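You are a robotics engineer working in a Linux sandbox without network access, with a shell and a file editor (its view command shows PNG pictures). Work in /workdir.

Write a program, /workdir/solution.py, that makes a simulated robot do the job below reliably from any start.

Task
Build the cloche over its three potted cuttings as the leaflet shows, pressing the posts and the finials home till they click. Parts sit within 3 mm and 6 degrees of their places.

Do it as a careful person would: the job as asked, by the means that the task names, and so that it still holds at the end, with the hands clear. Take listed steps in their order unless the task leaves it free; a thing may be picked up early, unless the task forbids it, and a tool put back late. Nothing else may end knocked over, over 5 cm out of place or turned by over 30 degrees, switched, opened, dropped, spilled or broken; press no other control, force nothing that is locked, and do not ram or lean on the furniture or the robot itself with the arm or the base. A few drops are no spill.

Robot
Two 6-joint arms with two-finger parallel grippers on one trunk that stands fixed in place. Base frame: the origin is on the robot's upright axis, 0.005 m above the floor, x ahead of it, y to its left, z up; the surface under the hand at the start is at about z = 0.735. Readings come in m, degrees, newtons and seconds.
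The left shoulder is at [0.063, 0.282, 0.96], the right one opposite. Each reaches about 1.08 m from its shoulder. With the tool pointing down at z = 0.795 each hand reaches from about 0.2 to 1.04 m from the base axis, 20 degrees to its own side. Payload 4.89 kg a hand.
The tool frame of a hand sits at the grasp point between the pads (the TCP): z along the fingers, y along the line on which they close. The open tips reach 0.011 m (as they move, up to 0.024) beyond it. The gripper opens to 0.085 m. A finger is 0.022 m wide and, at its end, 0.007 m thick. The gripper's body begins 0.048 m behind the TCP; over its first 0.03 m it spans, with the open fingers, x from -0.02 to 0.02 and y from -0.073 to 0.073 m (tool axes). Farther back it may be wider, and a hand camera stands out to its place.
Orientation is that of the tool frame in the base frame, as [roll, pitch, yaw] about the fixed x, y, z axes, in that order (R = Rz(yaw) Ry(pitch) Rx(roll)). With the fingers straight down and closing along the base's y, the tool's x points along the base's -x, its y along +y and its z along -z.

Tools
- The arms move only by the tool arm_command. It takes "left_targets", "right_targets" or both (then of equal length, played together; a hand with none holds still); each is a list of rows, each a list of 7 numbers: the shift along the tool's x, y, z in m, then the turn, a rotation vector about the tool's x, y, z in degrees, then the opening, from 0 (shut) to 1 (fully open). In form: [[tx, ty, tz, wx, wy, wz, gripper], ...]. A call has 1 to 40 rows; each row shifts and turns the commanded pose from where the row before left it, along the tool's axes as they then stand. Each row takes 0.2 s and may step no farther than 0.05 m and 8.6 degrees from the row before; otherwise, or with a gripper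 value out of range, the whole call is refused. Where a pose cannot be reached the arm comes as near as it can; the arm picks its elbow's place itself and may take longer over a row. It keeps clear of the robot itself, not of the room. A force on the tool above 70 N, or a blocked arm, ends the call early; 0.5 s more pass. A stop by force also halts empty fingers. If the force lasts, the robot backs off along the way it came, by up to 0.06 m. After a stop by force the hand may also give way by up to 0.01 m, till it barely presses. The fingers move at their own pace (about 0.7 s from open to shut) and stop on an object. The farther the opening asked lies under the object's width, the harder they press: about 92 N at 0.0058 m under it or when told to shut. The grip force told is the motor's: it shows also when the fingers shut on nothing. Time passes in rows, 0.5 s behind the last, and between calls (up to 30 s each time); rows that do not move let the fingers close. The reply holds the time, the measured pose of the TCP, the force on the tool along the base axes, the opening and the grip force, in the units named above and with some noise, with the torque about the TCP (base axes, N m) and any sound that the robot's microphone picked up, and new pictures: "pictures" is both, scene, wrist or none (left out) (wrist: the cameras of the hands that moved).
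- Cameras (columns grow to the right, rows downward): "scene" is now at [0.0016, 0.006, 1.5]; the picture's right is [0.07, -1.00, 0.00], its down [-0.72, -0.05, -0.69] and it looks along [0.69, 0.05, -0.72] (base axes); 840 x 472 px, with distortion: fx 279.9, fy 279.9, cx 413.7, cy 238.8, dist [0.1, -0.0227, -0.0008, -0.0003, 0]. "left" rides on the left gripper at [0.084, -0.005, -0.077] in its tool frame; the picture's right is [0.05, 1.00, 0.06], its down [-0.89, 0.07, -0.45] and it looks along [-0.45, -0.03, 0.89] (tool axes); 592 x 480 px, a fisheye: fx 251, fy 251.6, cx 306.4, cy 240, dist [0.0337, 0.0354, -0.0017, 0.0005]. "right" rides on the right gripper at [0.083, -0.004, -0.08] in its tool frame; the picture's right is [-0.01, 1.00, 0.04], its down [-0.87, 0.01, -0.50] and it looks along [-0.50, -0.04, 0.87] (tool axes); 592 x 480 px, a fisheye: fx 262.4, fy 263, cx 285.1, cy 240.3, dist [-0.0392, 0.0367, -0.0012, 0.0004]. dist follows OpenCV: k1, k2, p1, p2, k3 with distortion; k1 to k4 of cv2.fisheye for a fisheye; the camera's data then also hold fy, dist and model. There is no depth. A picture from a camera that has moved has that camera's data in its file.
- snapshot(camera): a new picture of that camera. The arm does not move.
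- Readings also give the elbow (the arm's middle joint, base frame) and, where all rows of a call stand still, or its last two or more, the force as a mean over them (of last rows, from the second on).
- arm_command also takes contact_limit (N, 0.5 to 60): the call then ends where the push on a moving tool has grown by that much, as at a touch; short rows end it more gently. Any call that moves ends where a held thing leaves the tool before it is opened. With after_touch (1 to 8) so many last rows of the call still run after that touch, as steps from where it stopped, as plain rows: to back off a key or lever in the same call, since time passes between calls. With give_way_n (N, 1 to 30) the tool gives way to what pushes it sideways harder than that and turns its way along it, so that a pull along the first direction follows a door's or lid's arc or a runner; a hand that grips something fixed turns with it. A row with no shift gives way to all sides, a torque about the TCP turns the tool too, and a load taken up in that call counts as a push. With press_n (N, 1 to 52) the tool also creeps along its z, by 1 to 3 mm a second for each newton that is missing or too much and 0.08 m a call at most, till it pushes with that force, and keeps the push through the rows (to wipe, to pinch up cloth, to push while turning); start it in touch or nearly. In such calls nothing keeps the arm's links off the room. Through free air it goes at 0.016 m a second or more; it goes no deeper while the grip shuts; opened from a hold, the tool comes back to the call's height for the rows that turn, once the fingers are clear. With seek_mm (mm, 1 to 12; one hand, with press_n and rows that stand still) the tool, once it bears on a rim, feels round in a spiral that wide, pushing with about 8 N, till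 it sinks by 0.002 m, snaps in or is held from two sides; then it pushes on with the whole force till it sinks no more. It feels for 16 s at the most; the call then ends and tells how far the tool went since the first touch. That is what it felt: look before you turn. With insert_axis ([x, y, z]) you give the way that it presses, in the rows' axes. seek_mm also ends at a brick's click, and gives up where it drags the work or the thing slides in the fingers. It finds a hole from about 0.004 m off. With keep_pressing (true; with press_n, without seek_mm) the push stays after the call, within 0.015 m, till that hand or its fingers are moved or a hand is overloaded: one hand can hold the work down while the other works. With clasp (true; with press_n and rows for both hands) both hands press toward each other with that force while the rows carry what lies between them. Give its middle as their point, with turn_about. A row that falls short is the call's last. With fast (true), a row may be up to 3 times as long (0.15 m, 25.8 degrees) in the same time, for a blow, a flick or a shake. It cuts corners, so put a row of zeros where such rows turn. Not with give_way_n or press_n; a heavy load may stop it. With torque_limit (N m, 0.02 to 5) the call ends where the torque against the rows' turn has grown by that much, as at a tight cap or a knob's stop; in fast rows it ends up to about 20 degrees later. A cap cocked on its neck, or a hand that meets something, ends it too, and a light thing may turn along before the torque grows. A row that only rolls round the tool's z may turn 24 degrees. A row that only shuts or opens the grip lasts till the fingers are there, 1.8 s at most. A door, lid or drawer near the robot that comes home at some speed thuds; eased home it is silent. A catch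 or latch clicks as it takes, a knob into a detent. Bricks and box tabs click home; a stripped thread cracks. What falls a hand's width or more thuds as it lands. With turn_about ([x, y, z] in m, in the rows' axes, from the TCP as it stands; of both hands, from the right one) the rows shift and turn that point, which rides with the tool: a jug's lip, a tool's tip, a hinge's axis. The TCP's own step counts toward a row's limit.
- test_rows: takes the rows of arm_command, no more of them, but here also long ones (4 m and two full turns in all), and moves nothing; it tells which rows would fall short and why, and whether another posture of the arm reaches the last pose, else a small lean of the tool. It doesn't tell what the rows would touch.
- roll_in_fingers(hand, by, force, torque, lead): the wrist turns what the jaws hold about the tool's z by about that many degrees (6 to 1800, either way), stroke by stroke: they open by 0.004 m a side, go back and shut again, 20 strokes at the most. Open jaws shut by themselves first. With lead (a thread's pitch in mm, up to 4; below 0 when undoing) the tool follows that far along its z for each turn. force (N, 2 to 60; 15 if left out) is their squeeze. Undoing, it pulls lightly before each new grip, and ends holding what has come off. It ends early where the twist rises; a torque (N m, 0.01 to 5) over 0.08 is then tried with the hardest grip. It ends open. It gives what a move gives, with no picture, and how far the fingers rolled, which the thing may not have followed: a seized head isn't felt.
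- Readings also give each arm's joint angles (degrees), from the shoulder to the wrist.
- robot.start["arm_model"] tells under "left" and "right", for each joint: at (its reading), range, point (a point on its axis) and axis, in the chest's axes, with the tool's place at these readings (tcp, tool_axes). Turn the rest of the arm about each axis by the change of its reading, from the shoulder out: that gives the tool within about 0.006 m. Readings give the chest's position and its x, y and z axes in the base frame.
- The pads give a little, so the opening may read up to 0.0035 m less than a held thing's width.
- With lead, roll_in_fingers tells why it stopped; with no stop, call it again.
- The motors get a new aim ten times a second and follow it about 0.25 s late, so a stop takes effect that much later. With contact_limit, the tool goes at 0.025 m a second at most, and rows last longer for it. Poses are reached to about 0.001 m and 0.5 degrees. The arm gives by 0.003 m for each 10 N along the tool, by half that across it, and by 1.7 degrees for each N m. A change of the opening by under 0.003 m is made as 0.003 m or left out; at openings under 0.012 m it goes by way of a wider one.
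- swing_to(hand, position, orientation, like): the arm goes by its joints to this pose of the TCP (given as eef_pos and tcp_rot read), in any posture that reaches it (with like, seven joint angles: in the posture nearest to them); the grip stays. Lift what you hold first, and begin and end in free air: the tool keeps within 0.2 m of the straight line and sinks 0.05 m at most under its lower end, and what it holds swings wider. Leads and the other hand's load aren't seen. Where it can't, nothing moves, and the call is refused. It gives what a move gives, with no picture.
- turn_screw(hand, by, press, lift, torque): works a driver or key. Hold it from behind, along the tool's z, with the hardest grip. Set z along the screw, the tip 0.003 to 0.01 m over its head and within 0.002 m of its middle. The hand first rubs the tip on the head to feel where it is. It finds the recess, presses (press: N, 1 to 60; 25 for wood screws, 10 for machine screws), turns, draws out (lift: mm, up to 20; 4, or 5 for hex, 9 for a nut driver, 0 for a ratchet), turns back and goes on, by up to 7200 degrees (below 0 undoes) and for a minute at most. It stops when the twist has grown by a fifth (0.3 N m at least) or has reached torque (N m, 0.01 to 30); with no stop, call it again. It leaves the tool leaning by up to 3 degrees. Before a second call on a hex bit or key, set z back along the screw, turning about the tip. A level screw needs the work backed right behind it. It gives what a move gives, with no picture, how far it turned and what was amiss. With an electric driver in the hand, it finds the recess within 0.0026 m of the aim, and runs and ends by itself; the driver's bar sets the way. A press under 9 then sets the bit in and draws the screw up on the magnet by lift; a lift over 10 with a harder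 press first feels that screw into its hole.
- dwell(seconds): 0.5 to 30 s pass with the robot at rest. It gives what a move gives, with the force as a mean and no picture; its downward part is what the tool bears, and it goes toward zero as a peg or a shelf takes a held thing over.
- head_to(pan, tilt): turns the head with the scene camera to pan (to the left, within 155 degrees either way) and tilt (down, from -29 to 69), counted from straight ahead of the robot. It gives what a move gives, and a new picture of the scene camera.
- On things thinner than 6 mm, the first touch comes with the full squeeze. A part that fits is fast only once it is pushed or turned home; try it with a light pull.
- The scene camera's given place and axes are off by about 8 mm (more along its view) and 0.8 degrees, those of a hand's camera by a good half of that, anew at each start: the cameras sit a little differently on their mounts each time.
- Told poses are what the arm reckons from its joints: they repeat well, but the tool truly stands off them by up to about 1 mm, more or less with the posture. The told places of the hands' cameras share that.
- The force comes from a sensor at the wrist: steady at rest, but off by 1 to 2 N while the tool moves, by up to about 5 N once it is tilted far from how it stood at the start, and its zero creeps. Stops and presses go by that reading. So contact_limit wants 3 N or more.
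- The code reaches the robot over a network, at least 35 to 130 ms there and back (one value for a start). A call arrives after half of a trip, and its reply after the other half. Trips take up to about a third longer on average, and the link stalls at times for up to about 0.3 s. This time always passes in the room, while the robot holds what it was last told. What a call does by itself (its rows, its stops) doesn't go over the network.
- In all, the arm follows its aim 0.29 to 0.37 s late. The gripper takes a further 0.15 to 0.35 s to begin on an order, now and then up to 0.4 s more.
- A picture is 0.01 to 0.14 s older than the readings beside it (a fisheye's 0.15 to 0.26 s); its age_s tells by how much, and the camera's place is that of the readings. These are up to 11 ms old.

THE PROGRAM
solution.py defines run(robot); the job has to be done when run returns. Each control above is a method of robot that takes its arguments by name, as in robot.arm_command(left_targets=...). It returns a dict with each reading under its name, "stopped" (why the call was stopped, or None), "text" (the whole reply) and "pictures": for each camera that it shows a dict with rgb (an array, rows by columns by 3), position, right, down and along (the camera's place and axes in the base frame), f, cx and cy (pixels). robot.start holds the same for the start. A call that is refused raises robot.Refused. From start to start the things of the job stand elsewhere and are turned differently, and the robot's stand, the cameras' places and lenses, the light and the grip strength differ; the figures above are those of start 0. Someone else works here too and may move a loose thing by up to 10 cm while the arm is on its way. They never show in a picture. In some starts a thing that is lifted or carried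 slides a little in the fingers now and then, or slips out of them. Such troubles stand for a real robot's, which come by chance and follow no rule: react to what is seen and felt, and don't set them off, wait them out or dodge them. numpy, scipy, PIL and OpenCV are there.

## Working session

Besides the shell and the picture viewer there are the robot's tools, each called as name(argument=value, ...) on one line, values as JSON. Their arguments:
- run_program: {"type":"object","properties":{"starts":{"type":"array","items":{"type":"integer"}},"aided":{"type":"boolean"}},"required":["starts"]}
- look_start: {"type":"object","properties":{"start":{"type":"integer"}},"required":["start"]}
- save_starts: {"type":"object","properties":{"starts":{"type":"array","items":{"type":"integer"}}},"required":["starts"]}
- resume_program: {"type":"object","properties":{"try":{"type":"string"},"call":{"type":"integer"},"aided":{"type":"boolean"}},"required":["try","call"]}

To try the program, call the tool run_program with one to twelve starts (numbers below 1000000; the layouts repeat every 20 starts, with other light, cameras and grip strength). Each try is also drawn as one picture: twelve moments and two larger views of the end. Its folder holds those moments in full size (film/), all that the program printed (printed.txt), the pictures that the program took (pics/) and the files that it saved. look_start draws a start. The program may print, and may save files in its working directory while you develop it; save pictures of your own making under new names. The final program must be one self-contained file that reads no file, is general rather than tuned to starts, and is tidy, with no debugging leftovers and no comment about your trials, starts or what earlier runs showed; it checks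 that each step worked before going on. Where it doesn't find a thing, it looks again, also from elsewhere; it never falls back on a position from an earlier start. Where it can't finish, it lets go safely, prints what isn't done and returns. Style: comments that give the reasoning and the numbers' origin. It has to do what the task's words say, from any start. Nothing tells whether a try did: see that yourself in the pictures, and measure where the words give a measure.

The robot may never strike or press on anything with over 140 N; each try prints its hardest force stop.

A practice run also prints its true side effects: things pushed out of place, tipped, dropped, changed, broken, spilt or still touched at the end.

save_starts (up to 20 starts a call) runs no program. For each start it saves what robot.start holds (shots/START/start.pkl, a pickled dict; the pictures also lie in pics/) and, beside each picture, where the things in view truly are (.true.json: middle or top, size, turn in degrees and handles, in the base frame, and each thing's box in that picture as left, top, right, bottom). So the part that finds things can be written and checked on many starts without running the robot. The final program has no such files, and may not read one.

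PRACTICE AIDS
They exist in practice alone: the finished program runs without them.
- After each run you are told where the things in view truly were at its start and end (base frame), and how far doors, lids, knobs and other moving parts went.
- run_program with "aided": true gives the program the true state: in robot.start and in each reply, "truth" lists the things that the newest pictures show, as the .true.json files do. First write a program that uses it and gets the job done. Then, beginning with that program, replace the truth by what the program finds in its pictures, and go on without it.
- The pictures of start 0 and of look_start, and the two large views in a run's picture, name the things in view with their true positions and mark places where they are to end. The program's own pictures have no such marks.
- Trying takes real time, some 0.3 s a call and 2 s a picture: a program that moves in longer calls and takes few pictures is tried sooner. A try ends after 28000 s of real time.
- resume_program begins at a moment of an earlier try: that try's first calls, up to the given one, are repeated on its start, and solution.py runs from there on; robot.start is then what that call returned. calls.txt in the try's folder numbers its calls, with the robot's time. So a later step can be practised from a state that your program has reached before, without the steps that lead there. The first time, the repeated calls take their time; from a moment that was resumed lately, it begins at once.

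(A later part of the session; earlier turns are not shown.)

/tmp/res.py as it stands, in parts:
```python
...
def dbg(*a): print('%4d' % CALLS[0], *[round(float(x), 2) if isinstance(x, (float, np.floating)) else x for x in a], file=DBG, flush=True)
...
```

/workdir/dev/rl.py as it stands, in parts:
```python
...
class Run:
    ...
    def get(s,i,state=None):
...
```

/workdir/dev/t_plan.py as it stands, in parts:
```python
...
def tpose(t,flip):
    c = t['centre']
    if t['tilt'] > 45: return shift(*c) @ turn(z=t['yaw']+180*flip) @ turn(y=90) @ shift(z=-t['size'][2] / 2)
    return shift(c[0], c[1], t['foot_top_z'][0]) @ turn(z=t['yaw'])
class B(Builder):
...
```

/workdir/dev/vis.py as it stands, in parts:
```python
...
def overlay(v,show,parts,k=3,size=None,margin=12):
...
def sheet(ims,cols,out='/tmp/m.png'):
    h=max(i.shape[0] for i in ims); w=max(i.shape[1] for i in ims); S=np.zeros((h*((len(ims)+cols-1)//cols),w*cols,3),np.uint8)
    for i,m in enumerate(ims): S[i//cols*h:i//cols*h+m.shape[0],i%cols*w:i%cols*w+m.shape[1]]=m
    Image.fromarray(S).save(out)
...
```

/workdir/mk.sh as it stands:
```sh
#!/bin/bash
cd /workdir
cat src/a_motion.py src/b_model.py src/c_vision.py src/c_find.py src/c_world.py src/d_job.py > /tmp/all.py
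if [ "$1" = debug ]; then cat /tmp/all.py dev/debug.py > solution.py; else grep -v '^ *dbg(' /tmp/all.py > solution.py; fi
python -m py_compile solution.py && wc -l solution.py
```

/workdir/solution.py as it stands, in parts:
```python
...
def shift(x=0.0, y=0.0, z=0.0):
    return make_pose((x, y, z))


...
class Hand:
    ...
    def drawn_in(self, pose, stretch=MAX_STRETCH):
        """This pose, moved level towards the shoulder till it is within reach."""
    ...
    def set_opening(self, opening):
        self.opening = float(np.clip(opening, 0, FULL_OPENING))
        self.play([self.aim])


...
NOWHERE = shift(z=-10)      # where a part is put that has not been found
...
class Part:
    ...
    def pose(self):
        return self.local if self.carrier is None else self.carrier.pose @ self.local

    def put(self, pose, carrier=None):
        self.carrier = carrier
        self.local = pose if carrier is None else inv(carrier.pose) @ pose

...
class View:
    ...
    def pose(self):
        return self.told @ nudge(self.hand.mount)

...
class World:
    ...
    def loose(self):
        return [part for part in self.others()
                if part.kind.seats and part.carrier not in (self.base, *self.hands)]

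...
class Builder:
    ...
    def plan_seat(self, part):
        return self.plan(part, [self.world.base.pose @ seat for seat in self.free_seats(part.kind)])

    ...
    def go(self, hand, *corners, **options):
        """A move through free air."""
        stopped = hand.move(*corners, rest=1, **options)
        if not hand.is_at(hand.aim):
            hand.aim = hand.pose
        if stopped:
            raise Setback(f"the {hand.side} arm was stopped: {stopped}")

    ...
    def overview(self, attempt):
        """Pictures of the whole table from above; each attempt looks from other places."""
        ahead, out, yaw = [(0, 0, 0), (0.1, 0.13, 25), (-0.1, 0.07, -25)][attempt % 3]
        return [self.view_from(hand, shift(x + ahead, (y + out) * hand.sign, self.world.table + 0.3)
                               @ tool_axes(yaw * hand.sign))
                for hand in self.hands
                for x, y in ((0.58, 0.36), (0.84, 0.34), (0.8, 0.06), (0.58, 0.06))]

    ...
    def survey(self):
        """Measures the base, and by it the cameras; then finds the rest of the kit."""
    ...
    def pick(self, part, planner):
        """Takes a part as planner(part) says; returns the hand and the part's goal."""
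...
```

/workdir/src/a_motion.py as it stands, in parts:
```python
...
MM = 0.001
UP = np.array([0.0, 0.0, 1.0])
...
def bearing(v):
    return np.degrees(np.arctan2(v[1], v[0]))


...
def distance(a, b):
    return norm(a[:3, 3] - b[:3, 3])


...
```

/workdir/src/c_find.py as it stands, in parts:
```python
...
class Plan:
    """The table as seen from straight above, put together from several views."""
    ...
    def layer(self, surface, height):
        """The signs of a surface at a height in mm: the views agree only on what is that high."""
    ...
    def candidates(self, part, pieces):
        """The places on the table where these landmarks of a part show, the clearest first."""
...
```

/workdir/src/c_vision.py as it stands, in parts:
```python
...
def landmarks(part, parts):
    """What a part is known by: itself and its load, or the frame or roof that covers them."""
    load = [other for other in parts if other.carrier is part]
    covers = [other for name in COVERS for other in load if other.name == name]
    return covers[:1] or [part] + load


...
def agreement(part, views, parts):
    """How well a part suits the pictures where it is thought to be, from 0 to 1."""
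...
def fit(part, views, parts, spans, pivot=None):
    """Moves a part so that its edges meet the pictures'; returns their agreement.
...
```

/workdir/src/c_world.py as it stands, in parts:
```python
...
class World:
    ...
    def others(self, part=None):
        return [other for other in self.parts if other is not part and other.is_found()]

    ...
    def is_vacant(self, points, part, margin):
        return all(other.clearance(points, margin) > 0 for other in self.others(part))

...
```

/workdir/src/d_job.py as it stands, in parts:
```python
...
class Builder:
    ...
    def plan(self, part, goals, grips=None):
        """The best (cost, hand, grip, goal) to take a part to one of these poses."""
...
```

View /tmp/m.png

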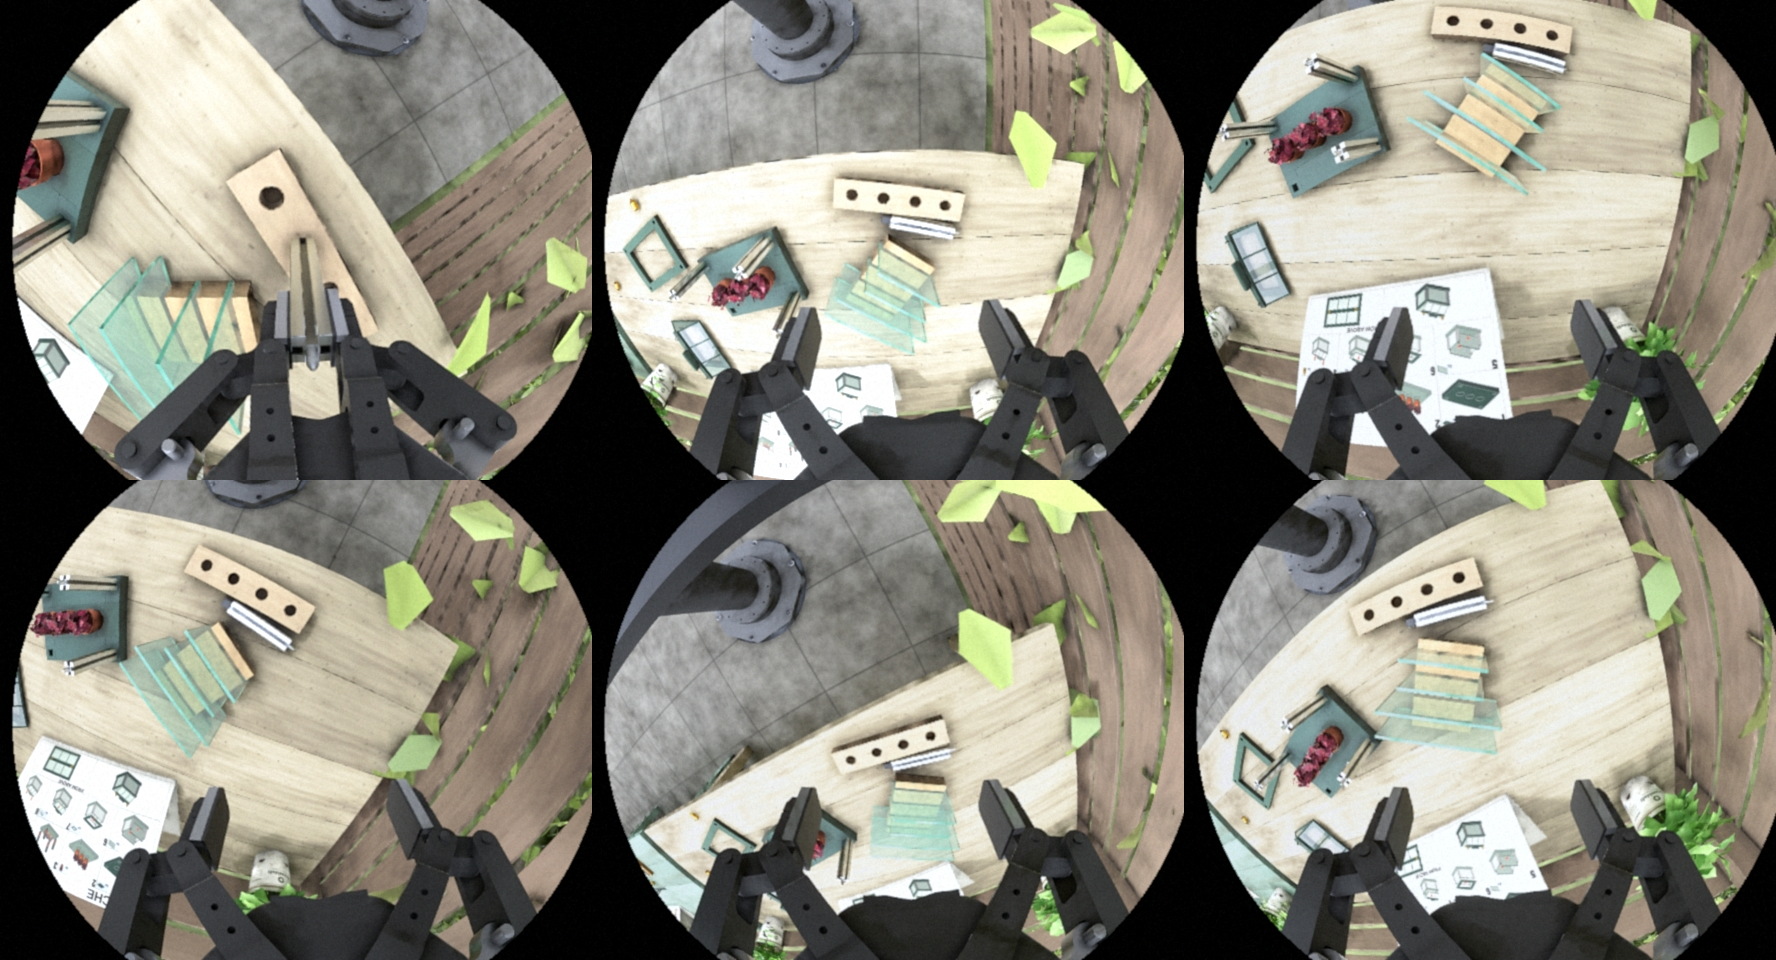

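```bash
cd /workdir && cat > dev/drop.py <<'E'

def _drops(b):
    b.survey(); w = b.world; rng = np.random.default_rng(int(w.base.pose[0, 3] * 1e5))
    for name in ('pot', 'post', 'post', rng.choice(['short pane', 'long pane'])):
        try:
            parts = [p for p in w.loose() if p.name == name]
            part = min(parts, key=lambda p: b.plan_seat(p)[0])
            hand, goal = b.pick(part, b.plan_seat)
            h = rng.uniform(0.02, 0.13); b.go(hand, hand.drawn_in(shift(z=h) @ hand.aim))
            hand.set_opening(part.kind.width + 0.006); part.put(NOWHERE); dbg('DROP', name, h)
        except Setback: pass
    V = b.overview(0) + b.overview(1); T = {}
    for v in V:
        for t in v.truth: T[t['name'], tuple(np.round(t['centre'], 2))] = t
    for t in T.values():
        if t['tilt'] > 1 and 'finial' not in t['name']: dbg('FALLEN', t['name'], t['centre'], 'h %.0f' % ((t['centre'][2] - w.table) * 1e3), 'tilt', t['tilt'], 'yaw', t['yaw'])
Builder.build = _drops
E
./mk.sh debug; cat dev/drop.py >> solution.py
```

```text
1719 solution.py
```

run_program(starts=[25,32,14,22,51,27], aided=true)

```text
start 25: the program ran to its end; ended at 241 s after 117 calls; force stops 0; side effects: cl pot broken; cl post was dropped, not set down; picture: runs/023_start25/film.png
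truly, at the start (base frame, m): cloche base middle [0.651, 0.129, 0.751], turned 4.0 degrees; potted coleus cutting middle [0.484, 0.111, 0.782], turned -85.0 degrees; potted coleus cutting middle [0.839, 0.043, 0.782], turned 114.0 degrees; potted coleus cutting middle [0.672, -0.04, 0.782], turned 47.0 degrees; short acrylic pane middle [0.668, 0.364, 0.799], turned 100.0 degrees; short acrylic pane middle [0.702, 0.37, 0.799], turned 100.0 degrees; long acrylic pane middle [0.737, 0.376, 0.799], turned 100.0 degrees; long acrylic pane middle [0.772, 0.382, 0.799], turned 100.0 degrees; cloche top frame middle [0.556, -0.173, 0.745], turned -88.0 degrees; cloche roof middle [0.817, -0.202, 0.778], turned 100.0 degrees; grooved post middle [0.533, 0.444, 0.813], turned 113.0 degrees; grooved post middle [0.533, 0.395, 0.813], turned -38.0 degrees; grooved post middle [0.532, 0.346, 0.813], turned -165.0 degrees; grooved post middle [0.532, 0.298, 0.813], turned 34.0 degrees; brass finial middle [0.559, -0.35, 0.746], turned -28.0 degrees; brass finial middle [0.659, -0.122, 0.746], turned -146.0 degrees
truly, at the end (base frame, m): cloche base middle [0.651, 0.129, 0.751], turned 4.0 degrees; potted coleus cutting middle [-0.024, -15.537, -59.959], turned -75.0 degrees; potted coleus cutting middle [0.839, 0.043, 0.782], turned 114.0 degrees; potted coleus cutting middle [0.672, -0.04, 0.782], turned 47.0 degrees; short acrylic pane middle [0.668, 0.364, 0.799], turned 100.0 degrees; short acrylic pane middle [0.702, 0.37, 0.799], turned 100.0 degrees; long acrylic pane middle [0.737, 0.376, 0.799], turned 100.0 degrees; long acrylic pane middle [0.772, 0.382, 0.799], turned 100.0 degrees; cloche top frame middle [0.556, -0.173, 0.745], turned -88.0 degrees;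 cloche roof middle [0.817, -0.202, 0.778], turned 100.0 degrees; grooved post middle [0.533, 0.444, 0.813], turned 113.0 degrees; grooved post middle [0.533, 0.395, 0.813], turned -38.0 degrees; grooved post middle [0.532, 0.347, 0.813], turned -167.0 degrees; grooved post middle [0.534, 0.276, 0.813], turned 18.0 degrees; brass finial middle [0.559, -0.35, 0.746], turned -28.0 degrees; brass finial middle [0.659, -0.122, 0.746], turned -146.0 degrees
Not built in: pot, pot, pot, post, post, post, post, short pane, short pane, long pane, long pane, frame, roof, finial, finial.

start 32: the program ran to its end; ended at 266 s after 108 calls; force stops 0; side effects: cl post was dropped, not set down; picture: runs/023_start32/film.png
truly, at the start (base frame, m): cloche base middle [0.618, 0.07, 0.756], turned -107.0 degrees; potted coleus cutting middle [0.469, 0.191, 0.785], turned -83.0 degrees; potted coleus cutting middle [0.49, 0.083, 0.785], turned 95.0 degrees; potted coleus cutting middle [0.795, 0.049, 0.785], turned -117.0 degrees; short acrylic pane middle [0.627, 0.294, 0.802], turned 115.0 degrees; short acrylic pane middle [0.658, 0.308, 0.802], turned 115.0 degrees; long acrylic pane middle [0.688, 0.322, 0.802], turned 115.0 degrees; long acrylic pane middle [0.718, 0.335, 0.802], turned 115.0 degrees; cloche top frame middle [0.496, -0.141, 0.751], turned -95.0 degrees; cloche roof middle [0.689, -0.182, 0.782], turned 1.0 degrees; grooved post middle [0.595, 0.461, 0.815], turned 70.0 degrees; grooved post middle [0.563, 0.427, 0.815], turned -120.0 degrees; grooved post middle [0.531, 0.394, 0.815], turned -22.0 degrees; grooved post middle [0.499, 0.361, 0.815], turned 41.0 degrees; brass finial middle [0.713, -0.318, 0.752], turned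 68.0 degrees; brass finial middle [0.615, -0.291, 0.752], turned -10.0 degrees
truly, at the end (base frame, m): cloche base middle [0.618, 0.07, 0.756], turned -107.0 degrees; potted coleus cutting middle [0.469, 0.191, 0.785], turned -83.0 degrees; potted coleus cutting middle [0.482, 0.042, 0.764], turned -133.0 degrees; potted coleus cutting middle [0.795, 0.049, 0.785], turned -117.0 degrees; short acrylic pane middle [0.627, 0.294, 0.802], turned 115.0 degrees; short acrylic pane middle [0.658, 0.308, 0.802], turned 115.0 degrees; long acrylic pane middle [0.688, 0.322, 0.802], turned 115.0 degrees; long acrylic pane middle [0.718, 0.335, 0.802], turned 115.0 degrees; cloche top frame middle [0.496, -0.141, 0.751], turned -95.0 degrees; cloche roof middle [0.689, -0.182, 0.782], turned 1.0 degrees; grooved post middle [0.595, 0.461, 0.815], turned 70.0 degrees; grooved post middle [0.563, 0.427, 0.815], turned -120.0 degrees; grooved post middle [0.531, 0.394, 0.815], turned -12.0 degrees; grooved post middle [0.499, 0.36, 0.815], turned 42.0 degrees; brass finial middle [0.713, -0.318, 0.752], turned 68.0 degrees; brass finial middle [0.615, -0.291, 0.752], turned -10.0 degrees
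Traceback (most recent call last):
  File "solution.py", line 1717, in run
    try: _run(robot)
         ~~~~^^^^^^^
  File "solution.py", line 1662, in run
    builder.build()
    ~~~~~~~~~~~~~^^
  File "solution.py", line 1726, in _drops
    part = min(parts, key=lambda p: b.plan_seat(p)[0])
ValueError: min() iterable argument is empty

start 14: the program ran to its end; ended at 234 s after 117 calls; force stops 0; side effects: cl pot on the floor; cl post was dropped, not set down; picture: runs/023_start14/film.png
truly, at the start (base frame, m): cloche base middle [0.802, 0.027, 0.747], turned -113.0 degrees; potted coleus cutting middle [0.635, 0.127, 0.776], turned -11.0 degrees; potted coleus cutting middle [0.96, 0.076, 0.776], turned -22.0 degrees; potted coleus cutting middle [0.63, 0.007, 0.776], turned -125.0 degrees; short acrylic pane middle [0.753, 0.337, 0.793], turned 66.0 degrees; short acrylic pane middle [0.784, 0.323, 0.793], turned 66.0 degrees; long acrylic pane middle [0.815, 0.309, 0.793], turned 66.0 degrees; long acrylic pane middle [0.845, 0.296, 0.793], turned 66.0 degrees; cloche top frame middle [0.671, -0.266, 0.741], turned -80.0 degrees; cloche roof middle [0.894, -0.201, 0.773], turned 153.0 degrees; grooved post middle [0.618, 0.354, 0.806], turned 81.0 degrees; grooved post middle [0.618, 0.307, 0.806], turned 178.0 degrees; grooved post middle [0.619, 0.261, 0.806], turned 18.0 degrees; grooved post middle [0.62, 0.214, 0.806], turned 7.0 degrees; brass finial middle [0.64, -0.095, 0.742], turned 139.0 degrees; brass finial middle [0.851, -0.341, 0.742], turned -109.0 degrees
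truly, at the end (base frame, m): cloche base middle [0.802, 0.027, 0.747], turned -113.0 degrees; potted coleus cutting middle [0.635, 0.127, 0.776], turned -11.0 degrees; potted coleus cutting middle [0.96, 0.076, 0.776], turned -22.0 degrees; potted coleus cutting middle [0.89, 0.091, 0.015], turned -106.0 degrees; short acrylic pane middle [0.753, 0.337, 0.793], turned 66.0 degrees; short acrylic pane middle [0.784, 0.323, 0.793], turned 66.0 degrees; long acrylic pane middle [0.814, 0.309, 0.793], turned 66.0 degrees; long acrylic pane middle [0.847, 0.302, 0.793], turned 66.0 degrees; cloche top frame middle [0.671, -0.266, 0.741], turned -80.0 degrees; cloche roof middle [0.894, -0.201, 0.773], turned 153.0 degrees; grooved post middle [0.618, 0.354, 0.806], turned 81.0 degrees; grooved post middle [0.618, 0.308, 0.806], turned -172.0 degrees; grooved post middle [0.619, 0.261, 0.806], turned 18.0 degrees; grooved post middle [0.62, 0.214, 0.806], turned 1.0 degrees; brass finial middle [0.64, -0.095, 0.742], turned 139.0 degrees; brass finial middle [0.851, -0.341, 0.742], turned -109.0 degrees
Not built in: pot, pot, pot, post, post, post, post, short pane, short pane, long pane, long pane, frame, roof, finial, finial.

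start 22: the program ran to its end; ended at 230 s after 117 calls; force stops 0; side effects: cl pot was dropped, not set down; picture: runs/023_start22/film.png
truly, at the start (base frame, m): cloche base middle [0.69, 0.075, 0.746], turned -70.0 degrees; potted coleus cutting middle [0.527, 0.167, 0.777], turned 39.0 degrees; potted coleus cutting middle [0.815, 0.054, 0.777], turned -98.0 degrees; potted coleus cutting middle [0.517, 0.091, 0.777], turned -38.0 degrees; short acrylic pane middle [0.667, 0.284, 0.794], turned 109.0 degrees; short acrylic pane middle [0.7, 0.296, 0.794], turned 109.0 degrees; long acrylic pane middle [0.733, 0.307, 0.794], turned 109.0 degrees; long acrylic pane middle [0.766, 0.318, 0.794], turned 109.0 degrees; cloche top frame middle [0.643, -0.184, 0.74], turned -81.0 degrees; cloche roof middle [0.84, -0.139, 0.773], turned -95.0 degrees; grooved post middle [0.509, 0.387, 0.807], turned 41.0 degrees; grooved post middle [0.51, 0.339, 0.807], turned -1.0 degrees; grooved post middle [0.512, 0.29, 0.807], turned -85.0 degrees; grooved post middle [0.513, 0.242, 0.807], turned -47.0 degrees; brass finial middle [0.784, -0.329, 0.741], turned -61.0 degrees; brass finial middle [0.633, -0.393, 0.741], turned 85.0 degrees
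truly, at the end (base frame, m): cloche base middle [0.69, 0.075, 0.746], turned -70.0 degrees; potted coleus cutting middle [0.527, 0.167, 0.777], turned 39.0 degrees; potted coleus cutting middle [0.815, 0.054, 0.777], turned -98.0 degrees; potted coleus cutting middle [0.518, 0.086, 0.777], turned -42.0 degrees; short acrylic pane middle [0.667, 0.284, 0.794], turned 109.0 degrees; short acrylic pane middle [0.7, 0.296, 0.794], turned 109.0 degrees; long acrylic pane middle [0.733, 0.307, 0.794], turned 109.0 degrees; long acrylic pane middle [0.766, 0.318, 0.794], turned 109.0 degrees; cloche top frame middle [0.643, -0.184, 0.74], turned -81.0 degrees; cloche roof middle [0.84, -0.139, 0.773], turned -95.0 degrees; grooved post middle [0.509, 0.387, 0.807], turned 39.0 degrees; grooved post middle [0.511, 0.339, 0.807], turned -3.0 degrees; grooved post middle [0.512, 0.29, 0.807], turned -85.0 degrees; grooved post middle [0.513, 0.242, 0.807], turned -47.0 degrees; brass finial middle [0.784, -0.329, 0.741], turned -61.0 degrees; brass finial middle [0.633, -0.393, 0.741], turned 85.0 degrees
Not built in: pot, pot, pot, post, post, post, post, short pane, short pane, long pane, long pane, frame, roof, finial, finial.

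start 51: the program ran to its end; ended at 251 s after 119 calls; force stops 0; side effects: cl pot broken; cl pot was dropped, not set down; picture: runs/023_start51/film.png
truly, at the start (base frame, m): cloche base middle [0.584, 0.264, 0.758], turned -83.0 degrees; potted coleus cutting middle [0.453, 0.273, 0.787], turned 153.0 degrees; potted coleus cutting middle [0.766, 0.118, 0.787], turned -9.0 degrees; potted coleus cutting middle [0.482, 0.207, 0.787], turned 28.0 degrees; short acrylic pane middle [0.796, -0.039, 0.803], turned 14.0 degrees; short acrylic pane middle [0.788, -0.006, 0.803], turned -166.0 degrees; long acrylic pane middle [0.785, 0.028, 0.803], turned -166.0 degrees; long acrylic pane middle [0.772, 0.059, 0.803], turned -166.0 degrees; cloche top frame middle [0.61, 0.016, 0.752], turned 87.0 degrees; cloche roof middle [0.662, 0.478, 0.783], turned -111.0 degrees; grooved post middle [0.435, 0.554, 0.816], turned -150.0 degrees; grooved post middle [0.446, 0.509, 0.816], turned -176.0 degrees; grooved post middle [0.458, 0.463, 0.816], turned 63.0 degrees; grooved post middle [0.469, 0.418, 0.816], turned -81.0 degrees; brass finial middle [0.679, -0.131, 0.753], turned 76.0 degrees; brass finial middle [0.63, -0.18, 0.753], turned 42.0 degrees
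truly, at the end (base frame, m): cloche base middle [0.584, 0.264, 0.758], turned -83.0 degrees; potted coleus cutting middle [1.434, -15.415, -59.956], turned 13.0 degrees; potted coleus cutting middle [0.766, 0.118, 0.787], turned -9.0 degrees; potted coleus cutting middle [0.478, 0.208, 0.787], turned 26.0 degrees; short acrylic pane middle [0.796, -0.039, 0.803], turned 14.0 degrees; short acrylic pane middle [0.79, -0.006, 0.803], turned -166.0 degrees; long acrylic pane middle [0.785, 0.028, 0.803], turned -166.0 degrees; long acrylic pane middle [0.772, 0.059, 0.803], turned -166.0 degrees; cloche top frame middle [0.61, 0.016, 0.752], turned 87.0 degrees; cloche roof middle [0.662, 0.478, 0.783], turned -111.0 degrees; grooved post middle [0.435, 0.554, 0.816], turned -150.0 degrees; grooved post middle [0.446, 0.508, 0.816], turned -178.0 degrees; grooved post middle [0.458, 0.463, 0.816], turned 63.0 degrees; grooved post middle [0.468, 0.418, 0.816], turned -80.0 degrees; brass finial middle [0.679, -0.131, 0.753], turned 76.0 degrees; brass finial middle [0.63, -0.18, 0.753], turned 42.0 degrees
Not built in: pot, pot, pot, post, post, post, post, short pane, short pane, long pane, long pane, frame, roof, finial, finial.

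start 27: the program ran to its end; ended at 252 s after 119 calls; force stops 0; side effects: cl post was dropped, not set down; picture: runs/023_start27/film.png
truly, at the start (base frame, m): cloche base middle [0.661, -0.076, 0.747], turned -99.0 degrees; potted coleus cutting middle [0.798, 0.094, 0.778], turned 125.0 degrees; potted coleus cutting middle [0.487, -0.081, 0.778], turned 114.0 degrees; potted coleus cutting middle [0.622, 0.104, 0.778], turned 10.0 degrees; short acrylic pane middle [0.666, 0.199, 0.795], turned 71.0 degrees; short acrylic pane middle [0.699, 0.187, 0.795], turned 71.0 degrees; long acrylic pane middle [0.733, 0.176, 0.795], turned 71.0 degrees; long acrylic pane middle [0.766, 0.165, 0.795], turned 71.0 degrees; cloche top frame middle [0.56, -0.332, 0.742], turned -84.0 degrees; cloche roof middle [0.733, -0.341, 0.774], turned -87.0 degrees; grooved post middle [0.555, 0.169, 0.809], turned 172.0 degrees; grooved post middle [0.548, 0.121, 0.809], turned -53.0 degrees; grooved post middle [0.541, 0.072, 0.809], turned 93.0 degrees; grooved post middle [0.535, 0.024, 0.809], turned -86.0 degrees; brass finial middle [0.478, -0.518, 0.743], turned -128.0 degrees; brass finial middle [0.601, -0.49, 0.743], turned -3.0 degrees
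truly, at the end (base frame, m): cloche base middle [0.661, -0.076, 0.747], turned -99.0 degrees; potted coleus cutting middle [0.798, 0.094, 0.778], turned 125.0 degrees; potted coleus cutting middle [0.547, -0.088, 0.755], turned -26.0 degrees; potted coleus cutting middle [0.622, 0.104, 0.778], turned 10.0 degrees; short acrylic pane middle [0.667, 0.199, 0.795], turned 71.0 degrees; short acrylic pane middle [0.699, 0.187, 0.795], turned 71.0 degrees; long acrylic pane middle [0.733, 0.176, 0.795], turned 71.0 degrees; long acrylic pane middle [0.766, 0.165, 0.795], turned 71.0 degrees; cloche top frame middle [0.56, -0.332, 0.742], turned -84.0 degrees; cloche roof middle [0.733, -0.341, 0.774], turned -87.0 degrees; grooved post middle [0.556, 0.169, 0.809], turned 173.0 degrees; grooved post middle [0.548, 0.121, 0.809], turned -53.0 degrees; grooved post middle [0.542, 0.072, 0.809], turned 91.0 degrees; grooved post middle [0.535, 0.024, 0.809], turned -86.0 degrees; brass finial middle [0.478, -0.518, 0.743], turned -128.0 degrees; brass finial middle [0.601, -0.49, 0.743], turned -3.0 degrees
Not built in: pot, pot, pot, post, post, post, post, short pane, short pane, long pane, long pane, frame, roof, finial, finial.
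```

```bash
cd /workdir && grep -E "DROP|FALLEN|SETBACK" runs/023_start*/dbg.txt | cut -c10-130; cp final_v1.py solution.py
```

```text
start14/dbg.txt:  52 DROP pot 0.07
start14/dbg.txt:  61 DROP post 0.09
start14/dbg.txt:  70 DROP post 0.1
start14/dbg.txt:  79 DROP long pane 0.02
start14/dbg.txt: 114 FALLEN potted coleus cutting [0.89, 0.091, 0.015] h -719 tilt 90 yaw -106.0
start22/dbg.txt:  52 DROP pot 0.07
start22/dbg.txt:  61 DROP post 0.05
start22/dbg.txt:  70 DROP post 0.02
start22/dbg.txt:  79 DROP long pane 0.06
start25/dbg.txt:  52 DROP pot 0.07
start25/dbg.txt:  61 DROP post 0.08
start25/dbg.txt:  70 DROP post 0.1
start25/dbg.txt:  79 DROP long pane 0.06
start25/dbg.txt: 114 FALLEN potted coleus cutting [-0.024, -15.537, -59.959] h -60696 tilt 4 yaw -75.0
start25/dbg.txt: 114 FALLEN grooved post [0.534, 0.276, 0.813] h 76 tilt 21 yaw 18.0
start27/dbg.txt:  52 DROP pot 0.08
start27/dbg.txt:  62 DROP post 0.03
start27/dbg.txt:  72 DROP post 0.09
start27/dbg.txt:  81 DROP short pane 0.02
start27/dbg.txt: 116 FALLEN potted coleus cutting [0.547, -0.088, 0.755] h 21 tilt 90 yaw -26.0
start32/dbg.txt:  88 DROP pot 0.02
start32/dbg.txt:  99 DROP post 0.12
start32/dbg.txt: 108 DROP post 0.09
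start51/dbg.txt:  52 DROP pot 0.13
start51/dbg.txt:  61 DROP post 0.06
start51/dbg.txt:  70 DROP post 0.05
start51/dbg.txt:  80 DROP short pane 0.08
start51/dbg.txt: 116 FALLEN potted coleus cutting [1.434, -15.415, -59.956] h -60701 tilt 19 yaw 13.0
```

```bash
cd /workdir && grep -E "measure|stock (base|pane stand|post stand|frame|roof)" runs/023_start32/dbg.txt runs/017_start32/dbg.txt | cut -c6-190; grep -h -E " 4[0-9] stock pane stand" runs/0[12]*/dbg.txt | awk '{print $NF}' | sort | head -12 | tr '\n' ' ';  grep -h -E " 4[0-9] stock post stand" runs/0[12]*/dbg.txt | awk '{print $NF}' | sort | head -12 | tr '\n' ' '; cd dev; export OMP_NUM_THREADS=1; cat > t_x.py <<'E'
from rl import *
r=Run('023_start32'); n=next(i for i,l in enumerate(r.L) if l['tag']=='pick'); ims=[]
for V0 in (range(8),range(20,28),range(28,36)):
    V=[r.get(i,n)[1] for i in V0]; w=r.get(n)[0]; p=w.parts[2]; plan=Plan(V,w.table,w.scale)
    for c in plan.candidates(p,landmarks(p,w.parts)):
        p.put(c); near=sorted(V,key=lambda v:distance(v.tool,c))[:4]
        q=fit(p,near,w.others(),(9,9,0,0,0,16)); print(c[:2,3],round(bearing(c[:3,0])),w.is_vacant(c[None,:3,3]+.01*UP,p,5*MM),round(q,2))
    L=plan.layer('acrylic',111); ims+=[V[0].rgb.astype(np.uint8),np.dstack([(L.T[::-1,::-1]*400).clip(0,255).astype(np.uint8)]*3)]
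sheet(ims[::2]+ims[1::2],3)
E
python t_x.py
```

```text
023_start32/dbg.txt:  43 measure True 97.75 743.75 [ 1.9  2.4 -7.1 -0.1  0.4 -0.3] [-0.5  0.2 -8.2  0.   0.1  0.1]
023_start32/dbg.txt:  43 stock base [617.5  69.  743.7] 0.63 err [0.5 1.  0.3] yaw -1.0 tilt 0
023_start32/dbg.txt:  43 stock post stand [544.2 411.5 743.7] 0.49 
023_start32/dbg.txt:  43 stock pane stand MISSING
023_start32/dbg.txt:  43 stock frame [ 497.5 -143.   743.7] 0.52 err [-1.5  2.   0.3] yaw -1.1 tilt 0
023_start32/dbg.txt:  43 stock roof [ 691.2 -182.9  743.7] 0.44 err [-2.2  0.9  0.3] yaw -0.3 tilt 0
023_start32/dbg.txt:  60 stock base [619.2  68.5 743.7] 0.56 err [-1.2  1.5  0.3] yaw -0.9 tilt 0
023_start32/dbg.txt:  60 stock post stand [545.  410.1 743.7] 0.49 
023_start32/dbg.txt:  60 stock pane stand MISSING
023_start32/dbg.txt:  60 stock frame [ 495.9 -143.4  743.7] 0.61 err [0.1 2.4 0.3] yaw -1.0 tilt 0
023_start32/dbg.txt:  60 stock roof [ 689.6 -182.   743.7] 0.51 err [-0.6 -0.   0.3] yaw 0.0 tilt 0
023_start32/dbg.txt:  78 stock base [619.5  68.7 743.7] 0.49 err [-1.5  1.3  0.3] yaw -0.8 tilt 0
023_start32/dbg.txt:  78 stock post stand [545.1 411.7 743.7] 0.46 
023_start32/dbg.txt:  78 stock pane stand MISSING
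023_start32/dbg.txt:  78 stock frame [ 496.7 -141.6  743.7] 0.44 err [-0.7  0.6  0.3] yaw -1.0 tilt 0
023_start32/dbg.txt:  78 stock roof [ 690.4 -180.3  743.7] 0.49 err [-1.4 -1.7  0.3] yaw -0.3 tilt 0
017_start32/dbg.txt:  43 measure True 97.89 744.29 [ 1.5  3.  -7.9 -0.1  0.4 -0.1] [ 0.4  1.  -9.   0.1 -0.2  0.3]
017_start32/dbg.txt:  43 stock base [618.3  69.5 744.3] 0.62 err [-0.3  0.5 -0.3] yaw -0.7 tilt 0
017_start32/dbg.txt:  43 stock post stand [545.8 412.6 744.3] 0.5 
017_start32/dbg.txt:  43 stock pane stand [671.1 316.4 744.3] 0.43 
017_start32/dbg.txt:  43 stock frame [ 496.7 -142.1  744.3] 0.56 err [-0.7  1.1 -0.3] yaw -0.7 tilt 0
017_start32/dbg.txt:  43 stock roof [ 689.6 -183.5  744.3] 0.49 err [-0.6  1.5 -0.3] yaw 0.3 tilt 0
0.43 0.48 0.48 0.49 0.49 0.49 0.5 0.5 0.51 0.51 0.51 0.51 0.49 0.5 0.53 0.54 0.54 0.55 0.55 0.55 0.56 0.57 0.57 0.57 [0.67 0.31] -66 True 0.39
[0.66 0.34] 114 True 0.27
[0.69 0.28] 114 True 0.27
[0.67 0.31] -66 True 0.39
[0.66 0.34] 114 True 0.28
[0.69 0.29] 114 True 0.25
[0.67 0.31] -66 True 0.37
[0.66 0.34] 114 True 0.26
[0.69 0.29] 114 True 0.26
```

View /tmp/m.png

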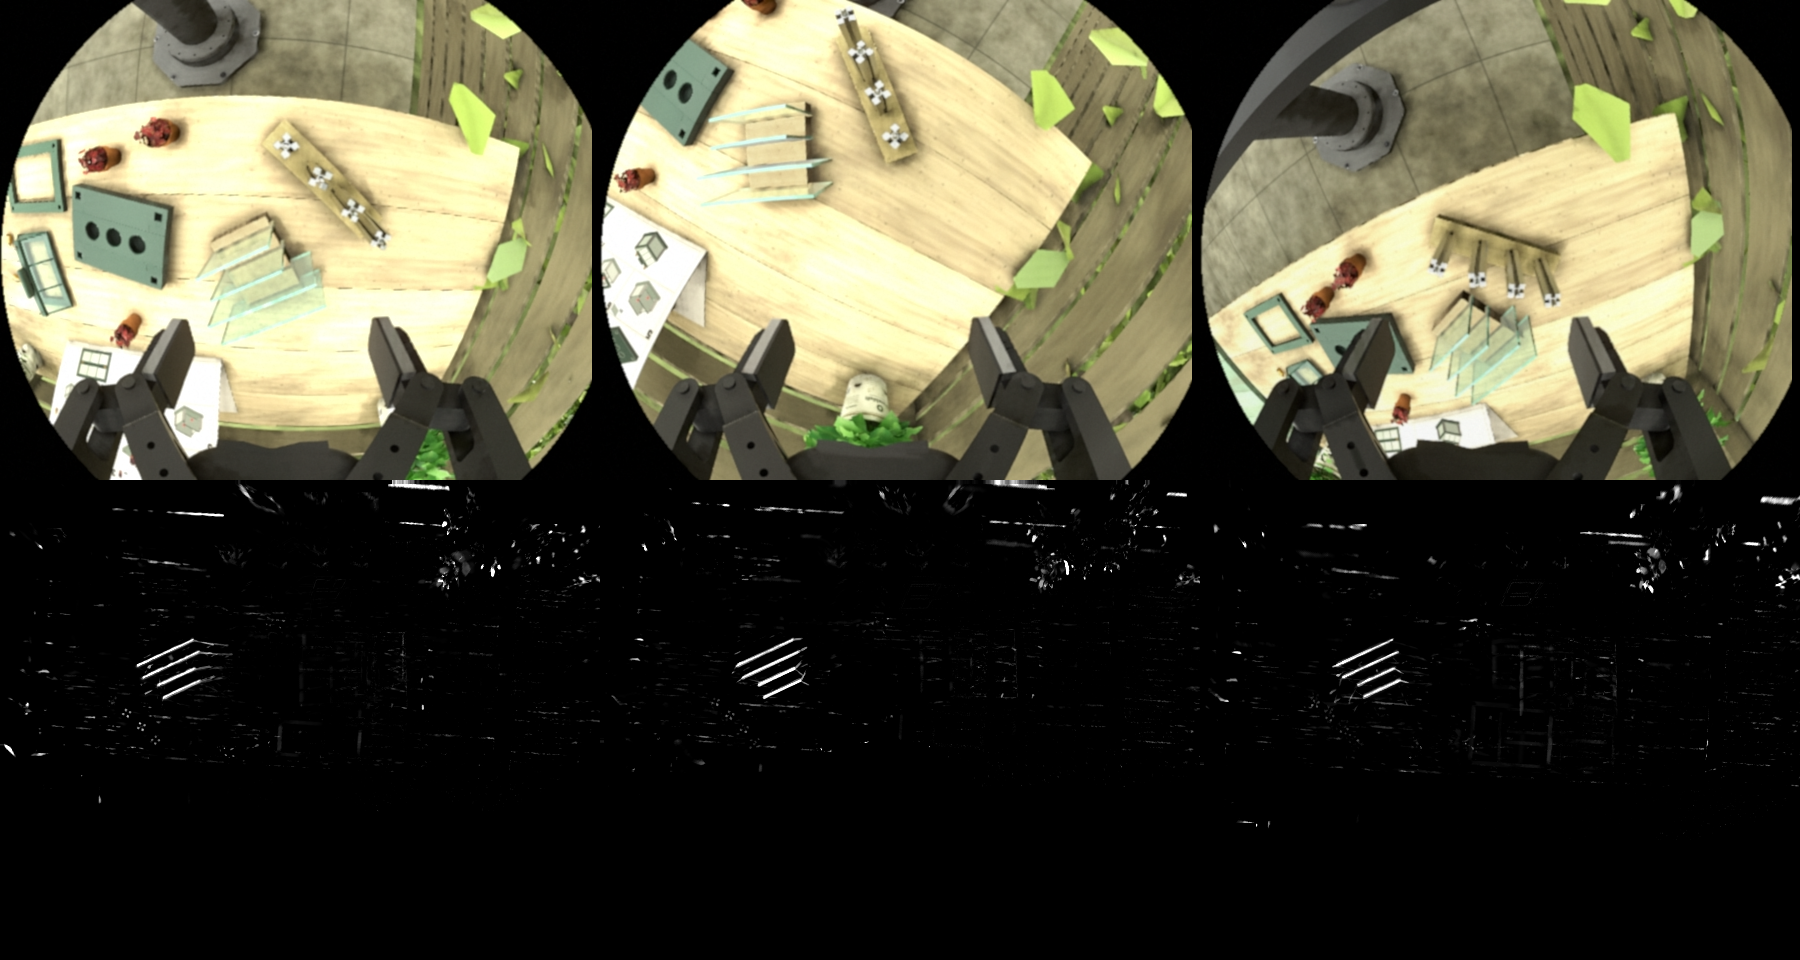

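```bash
cd /workdir/dev; export OMP_NUM_THREADS=1; cat > t_x.py <<'E'
from rl import *
seen=set()
for d in sorted(glob.glob('../runs/02[13]_*')+glob.glob('../runs/01[579]_*'),reverse=True):
    if d.split('_')[-1] in seen: continue
    seen.add(d.split('_')[-1])
    r=Run(d); n=next(i for i,l in enumerate(r.L) if l['tag']=='pick'); w,v=r.get(9,n); t=next(t for t in v.truth if t['name']=='cloche base')
    print(d[-7:],'scale err %.2f%% table err %.1f'%((w.scale-(t['size'][0]+t['size'][1])/.3469)*100,(w.table-t['foot_top_z'][0])*1e3),w.hands[0].mount.round(1),w.hands[1].mount.round(1),'%.2f'%agreement(w.base,[r.get(i,n)[1] for i in range(8,20)],w.others()))
r=Run('023_start32'); n=next(i for i,l in enumerate(r.L) if l['tag']=='pick'); V=[r.get(i,n)[1] for i in range(8)]; w=r.get(n)[0]; p=w.parts[2]; plan=Plan(V,w.table,w.scale)
c=plan.candidates(p,landmarks(p,w.parts))[0]; p.put(c); near=sorted(V,key=lambda v:distance(v.tool,c))[:4]
print(fit(p,near,w.others(),(9,9,0,0,0,16)),[agreement(p,[v],w.others()) for v in near])
ims=[overlay(v,landmarks(p,w.parts),w.others(),size=440) for v in near]+[overlay(r.get(i,n)[1],[w.base],w.others(),size=440) for i in (14,15,16,18)]
P=p.pose
for v in near: print(round(fit(p,[v],w.others(),(4,4,4,0,0,2)),2),(p.pose-P)[:3,3]*1e3); p.put(P)
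sheet(ims,4)
E
python t_x.py
```

```text
start51 scale err -0.05% table err -0.5 [ 3.  -2.4  9.2 -0.   0.2 -0.3] [ 7.  -2.3 -6.5 -0.2  0.3  0.5] 0.78
start32 scale err 0.89% table err -0.3 [ 1.9  2.4 -7.1 -0.1  0.4 -0.3] [-0.5  0.2 -8.2  0.   0.1  0.1] 0.53
start27 scale err 0.69% table err -1.2 [ 4.8 -1.9  7.4  0.1  0.2 -0. ] [-0.4 -0.1 -2.9 -0.1 -0.3 -0.2] 0.75
start25 scale err -0.99% table err -0.9 [-1.9 -3.6  2.3 -0.3  0.5 -0. ] [-0.1  3.9 -5.1 -0.  -0.5  0.2] 0.52
start22 scale err -0.54% table err -0.2 [ 0.5 -3.1  4.2 -0.   0.6 -1. ] [ 1.5  0.   8.7 -0.3  0.2 -0.6] 0.64
start14 scale err -0.27% table err -0.7 [-1.2  1.6 -0.1 -0.   0.6  0. ] [-0.4  0.1 -8.4  0.  -0.4 -0.2] 0.72
start68 scale err -0.63% table err -0.6 [-2.1 -1.6  3.3 -0.1 -0.1 -0.1] [ 1.7 -3.  -7.6 -0.5  0.5 -0.2] 0.73
start66 scale err 1.22% table err -0.1 [ 6.9 -0.7  2.1  0.2 -0.2  0.2] [ 2.7  5.9 -1.6  0.3  0.2 -0.5] 0.74
start64 scale err -0.08% table err -0.4 [-0.1  4.9 -5.6 -0.   0.1 -0.2] [ 4.1  3.5 -4.5  0.2  0.5 -0.3] 0.79
start62 scale err -0.47% table err -0.8 [ 0.7 -2.4  2.5 -0.1  0.1 -0.3] [ 0.1  3.9  5.9 -0.3  0.  -0.3] 0.73
start61 scale err 0.48% table err -0.5 [ 4.2  3.1 -0.3  0.2 -0.5  0.3] [  1.2   3.4 -11.1  -0.2  -0.4   0.2] 0.73
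start53 scale err 0.14% table err -1.2 [ 4.7 -1.8 -4.   0.2 -0.1  0.2] [ -0.2   2.1 -10.1   0.3  -0.1   0.4] 0.77
start23 scale err -0.06% table err -1.2 [ 1.3  4.6 10.6  0.2 -0.1  0.2] [ 3.7 -0.2 -4.4 -0.2  0.2  0.2] 0.76
start58 scale err -0.32% table err -0.6 [ 2.5  1.6  1.9 -0.4 -0.3  0.1] [ 2.1 -2.  11.8  0.1  0.2 -0.6] 0.75
start57 scale err -0.97% table err -1.0 [-6.1 -4.2  3.  -0.1  0.1  0.1] [ 5.2 -2.2 14.4 -0.5 -0.1  0.3] 0.63
start56 scale err 0.23% table err -1.3 [-1.9  5.3  0.1 -0.4  0.5 -0.3] [ 5.9 -2.3 11.5 -0.4 -0.1 -0.2] 0.75
start55 scale err 0.19% table err -0.5 [-2.5  3.  -3.5 -0.1  0.9 -0.1] [3.5 0.7 5.3 0.  0.6 0.3] 0.79
start40 scale err 0.07% table err -0.6 [-4.1 -3.   2.6  0.2  0.1  0.1] [-1.4  5.7 -7.1  0.1  0.1  0.4] 0.73
start39 scale err -0.28% table err -0.2 [ 5.1 -1.4  8.1  0.5 -0.3 -0.1] [-0.1  3.3  2.2  0.2 -0.1 -0.5] 0.78
start30 scale err 0.37% table err -0.2 [ 2.3  3.8 -1.4 -0.1  0.2  0.1] [ 2.1 -0.3  9.8 -0.3  0.2 -0.6] 0.77
start28 scale err -0.07% table err 0.2 [-0.8  1.8 -6.4 -0.2  0.2 -0.2] [-1.1  5.  -5.5 -0.4  0.6 -0.8] 0.70
start26 scale err 0.33% table err 0.0 [-1.6 -2.6  4.9  0.1  0.4 -0.1] [-1.3 -0.4  9.9  0.1  0.2 -0. ] 0.75
start24 scale err -0.19% table err -0.9 [ 2.  -3.5 -6.8 -0.3  0.1 -0.1] [ 1.2 -1.4  3.2  0.1 -0.1  0.2] 0.81
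0.38922088731925736 [np.float64(0.26336889134142466), np.float64(0.25020845956676724), np.float64(0.44409892664362505), np.float64(0.5476545341856822)]
0.56 [ 3.68 -0.89  0.42]
0.6 [ 2.61 -3.65 -0.38]
0.51 [0.33 0.81 0.71]
0.66 [-0.31 -0.92 -0.23]
```

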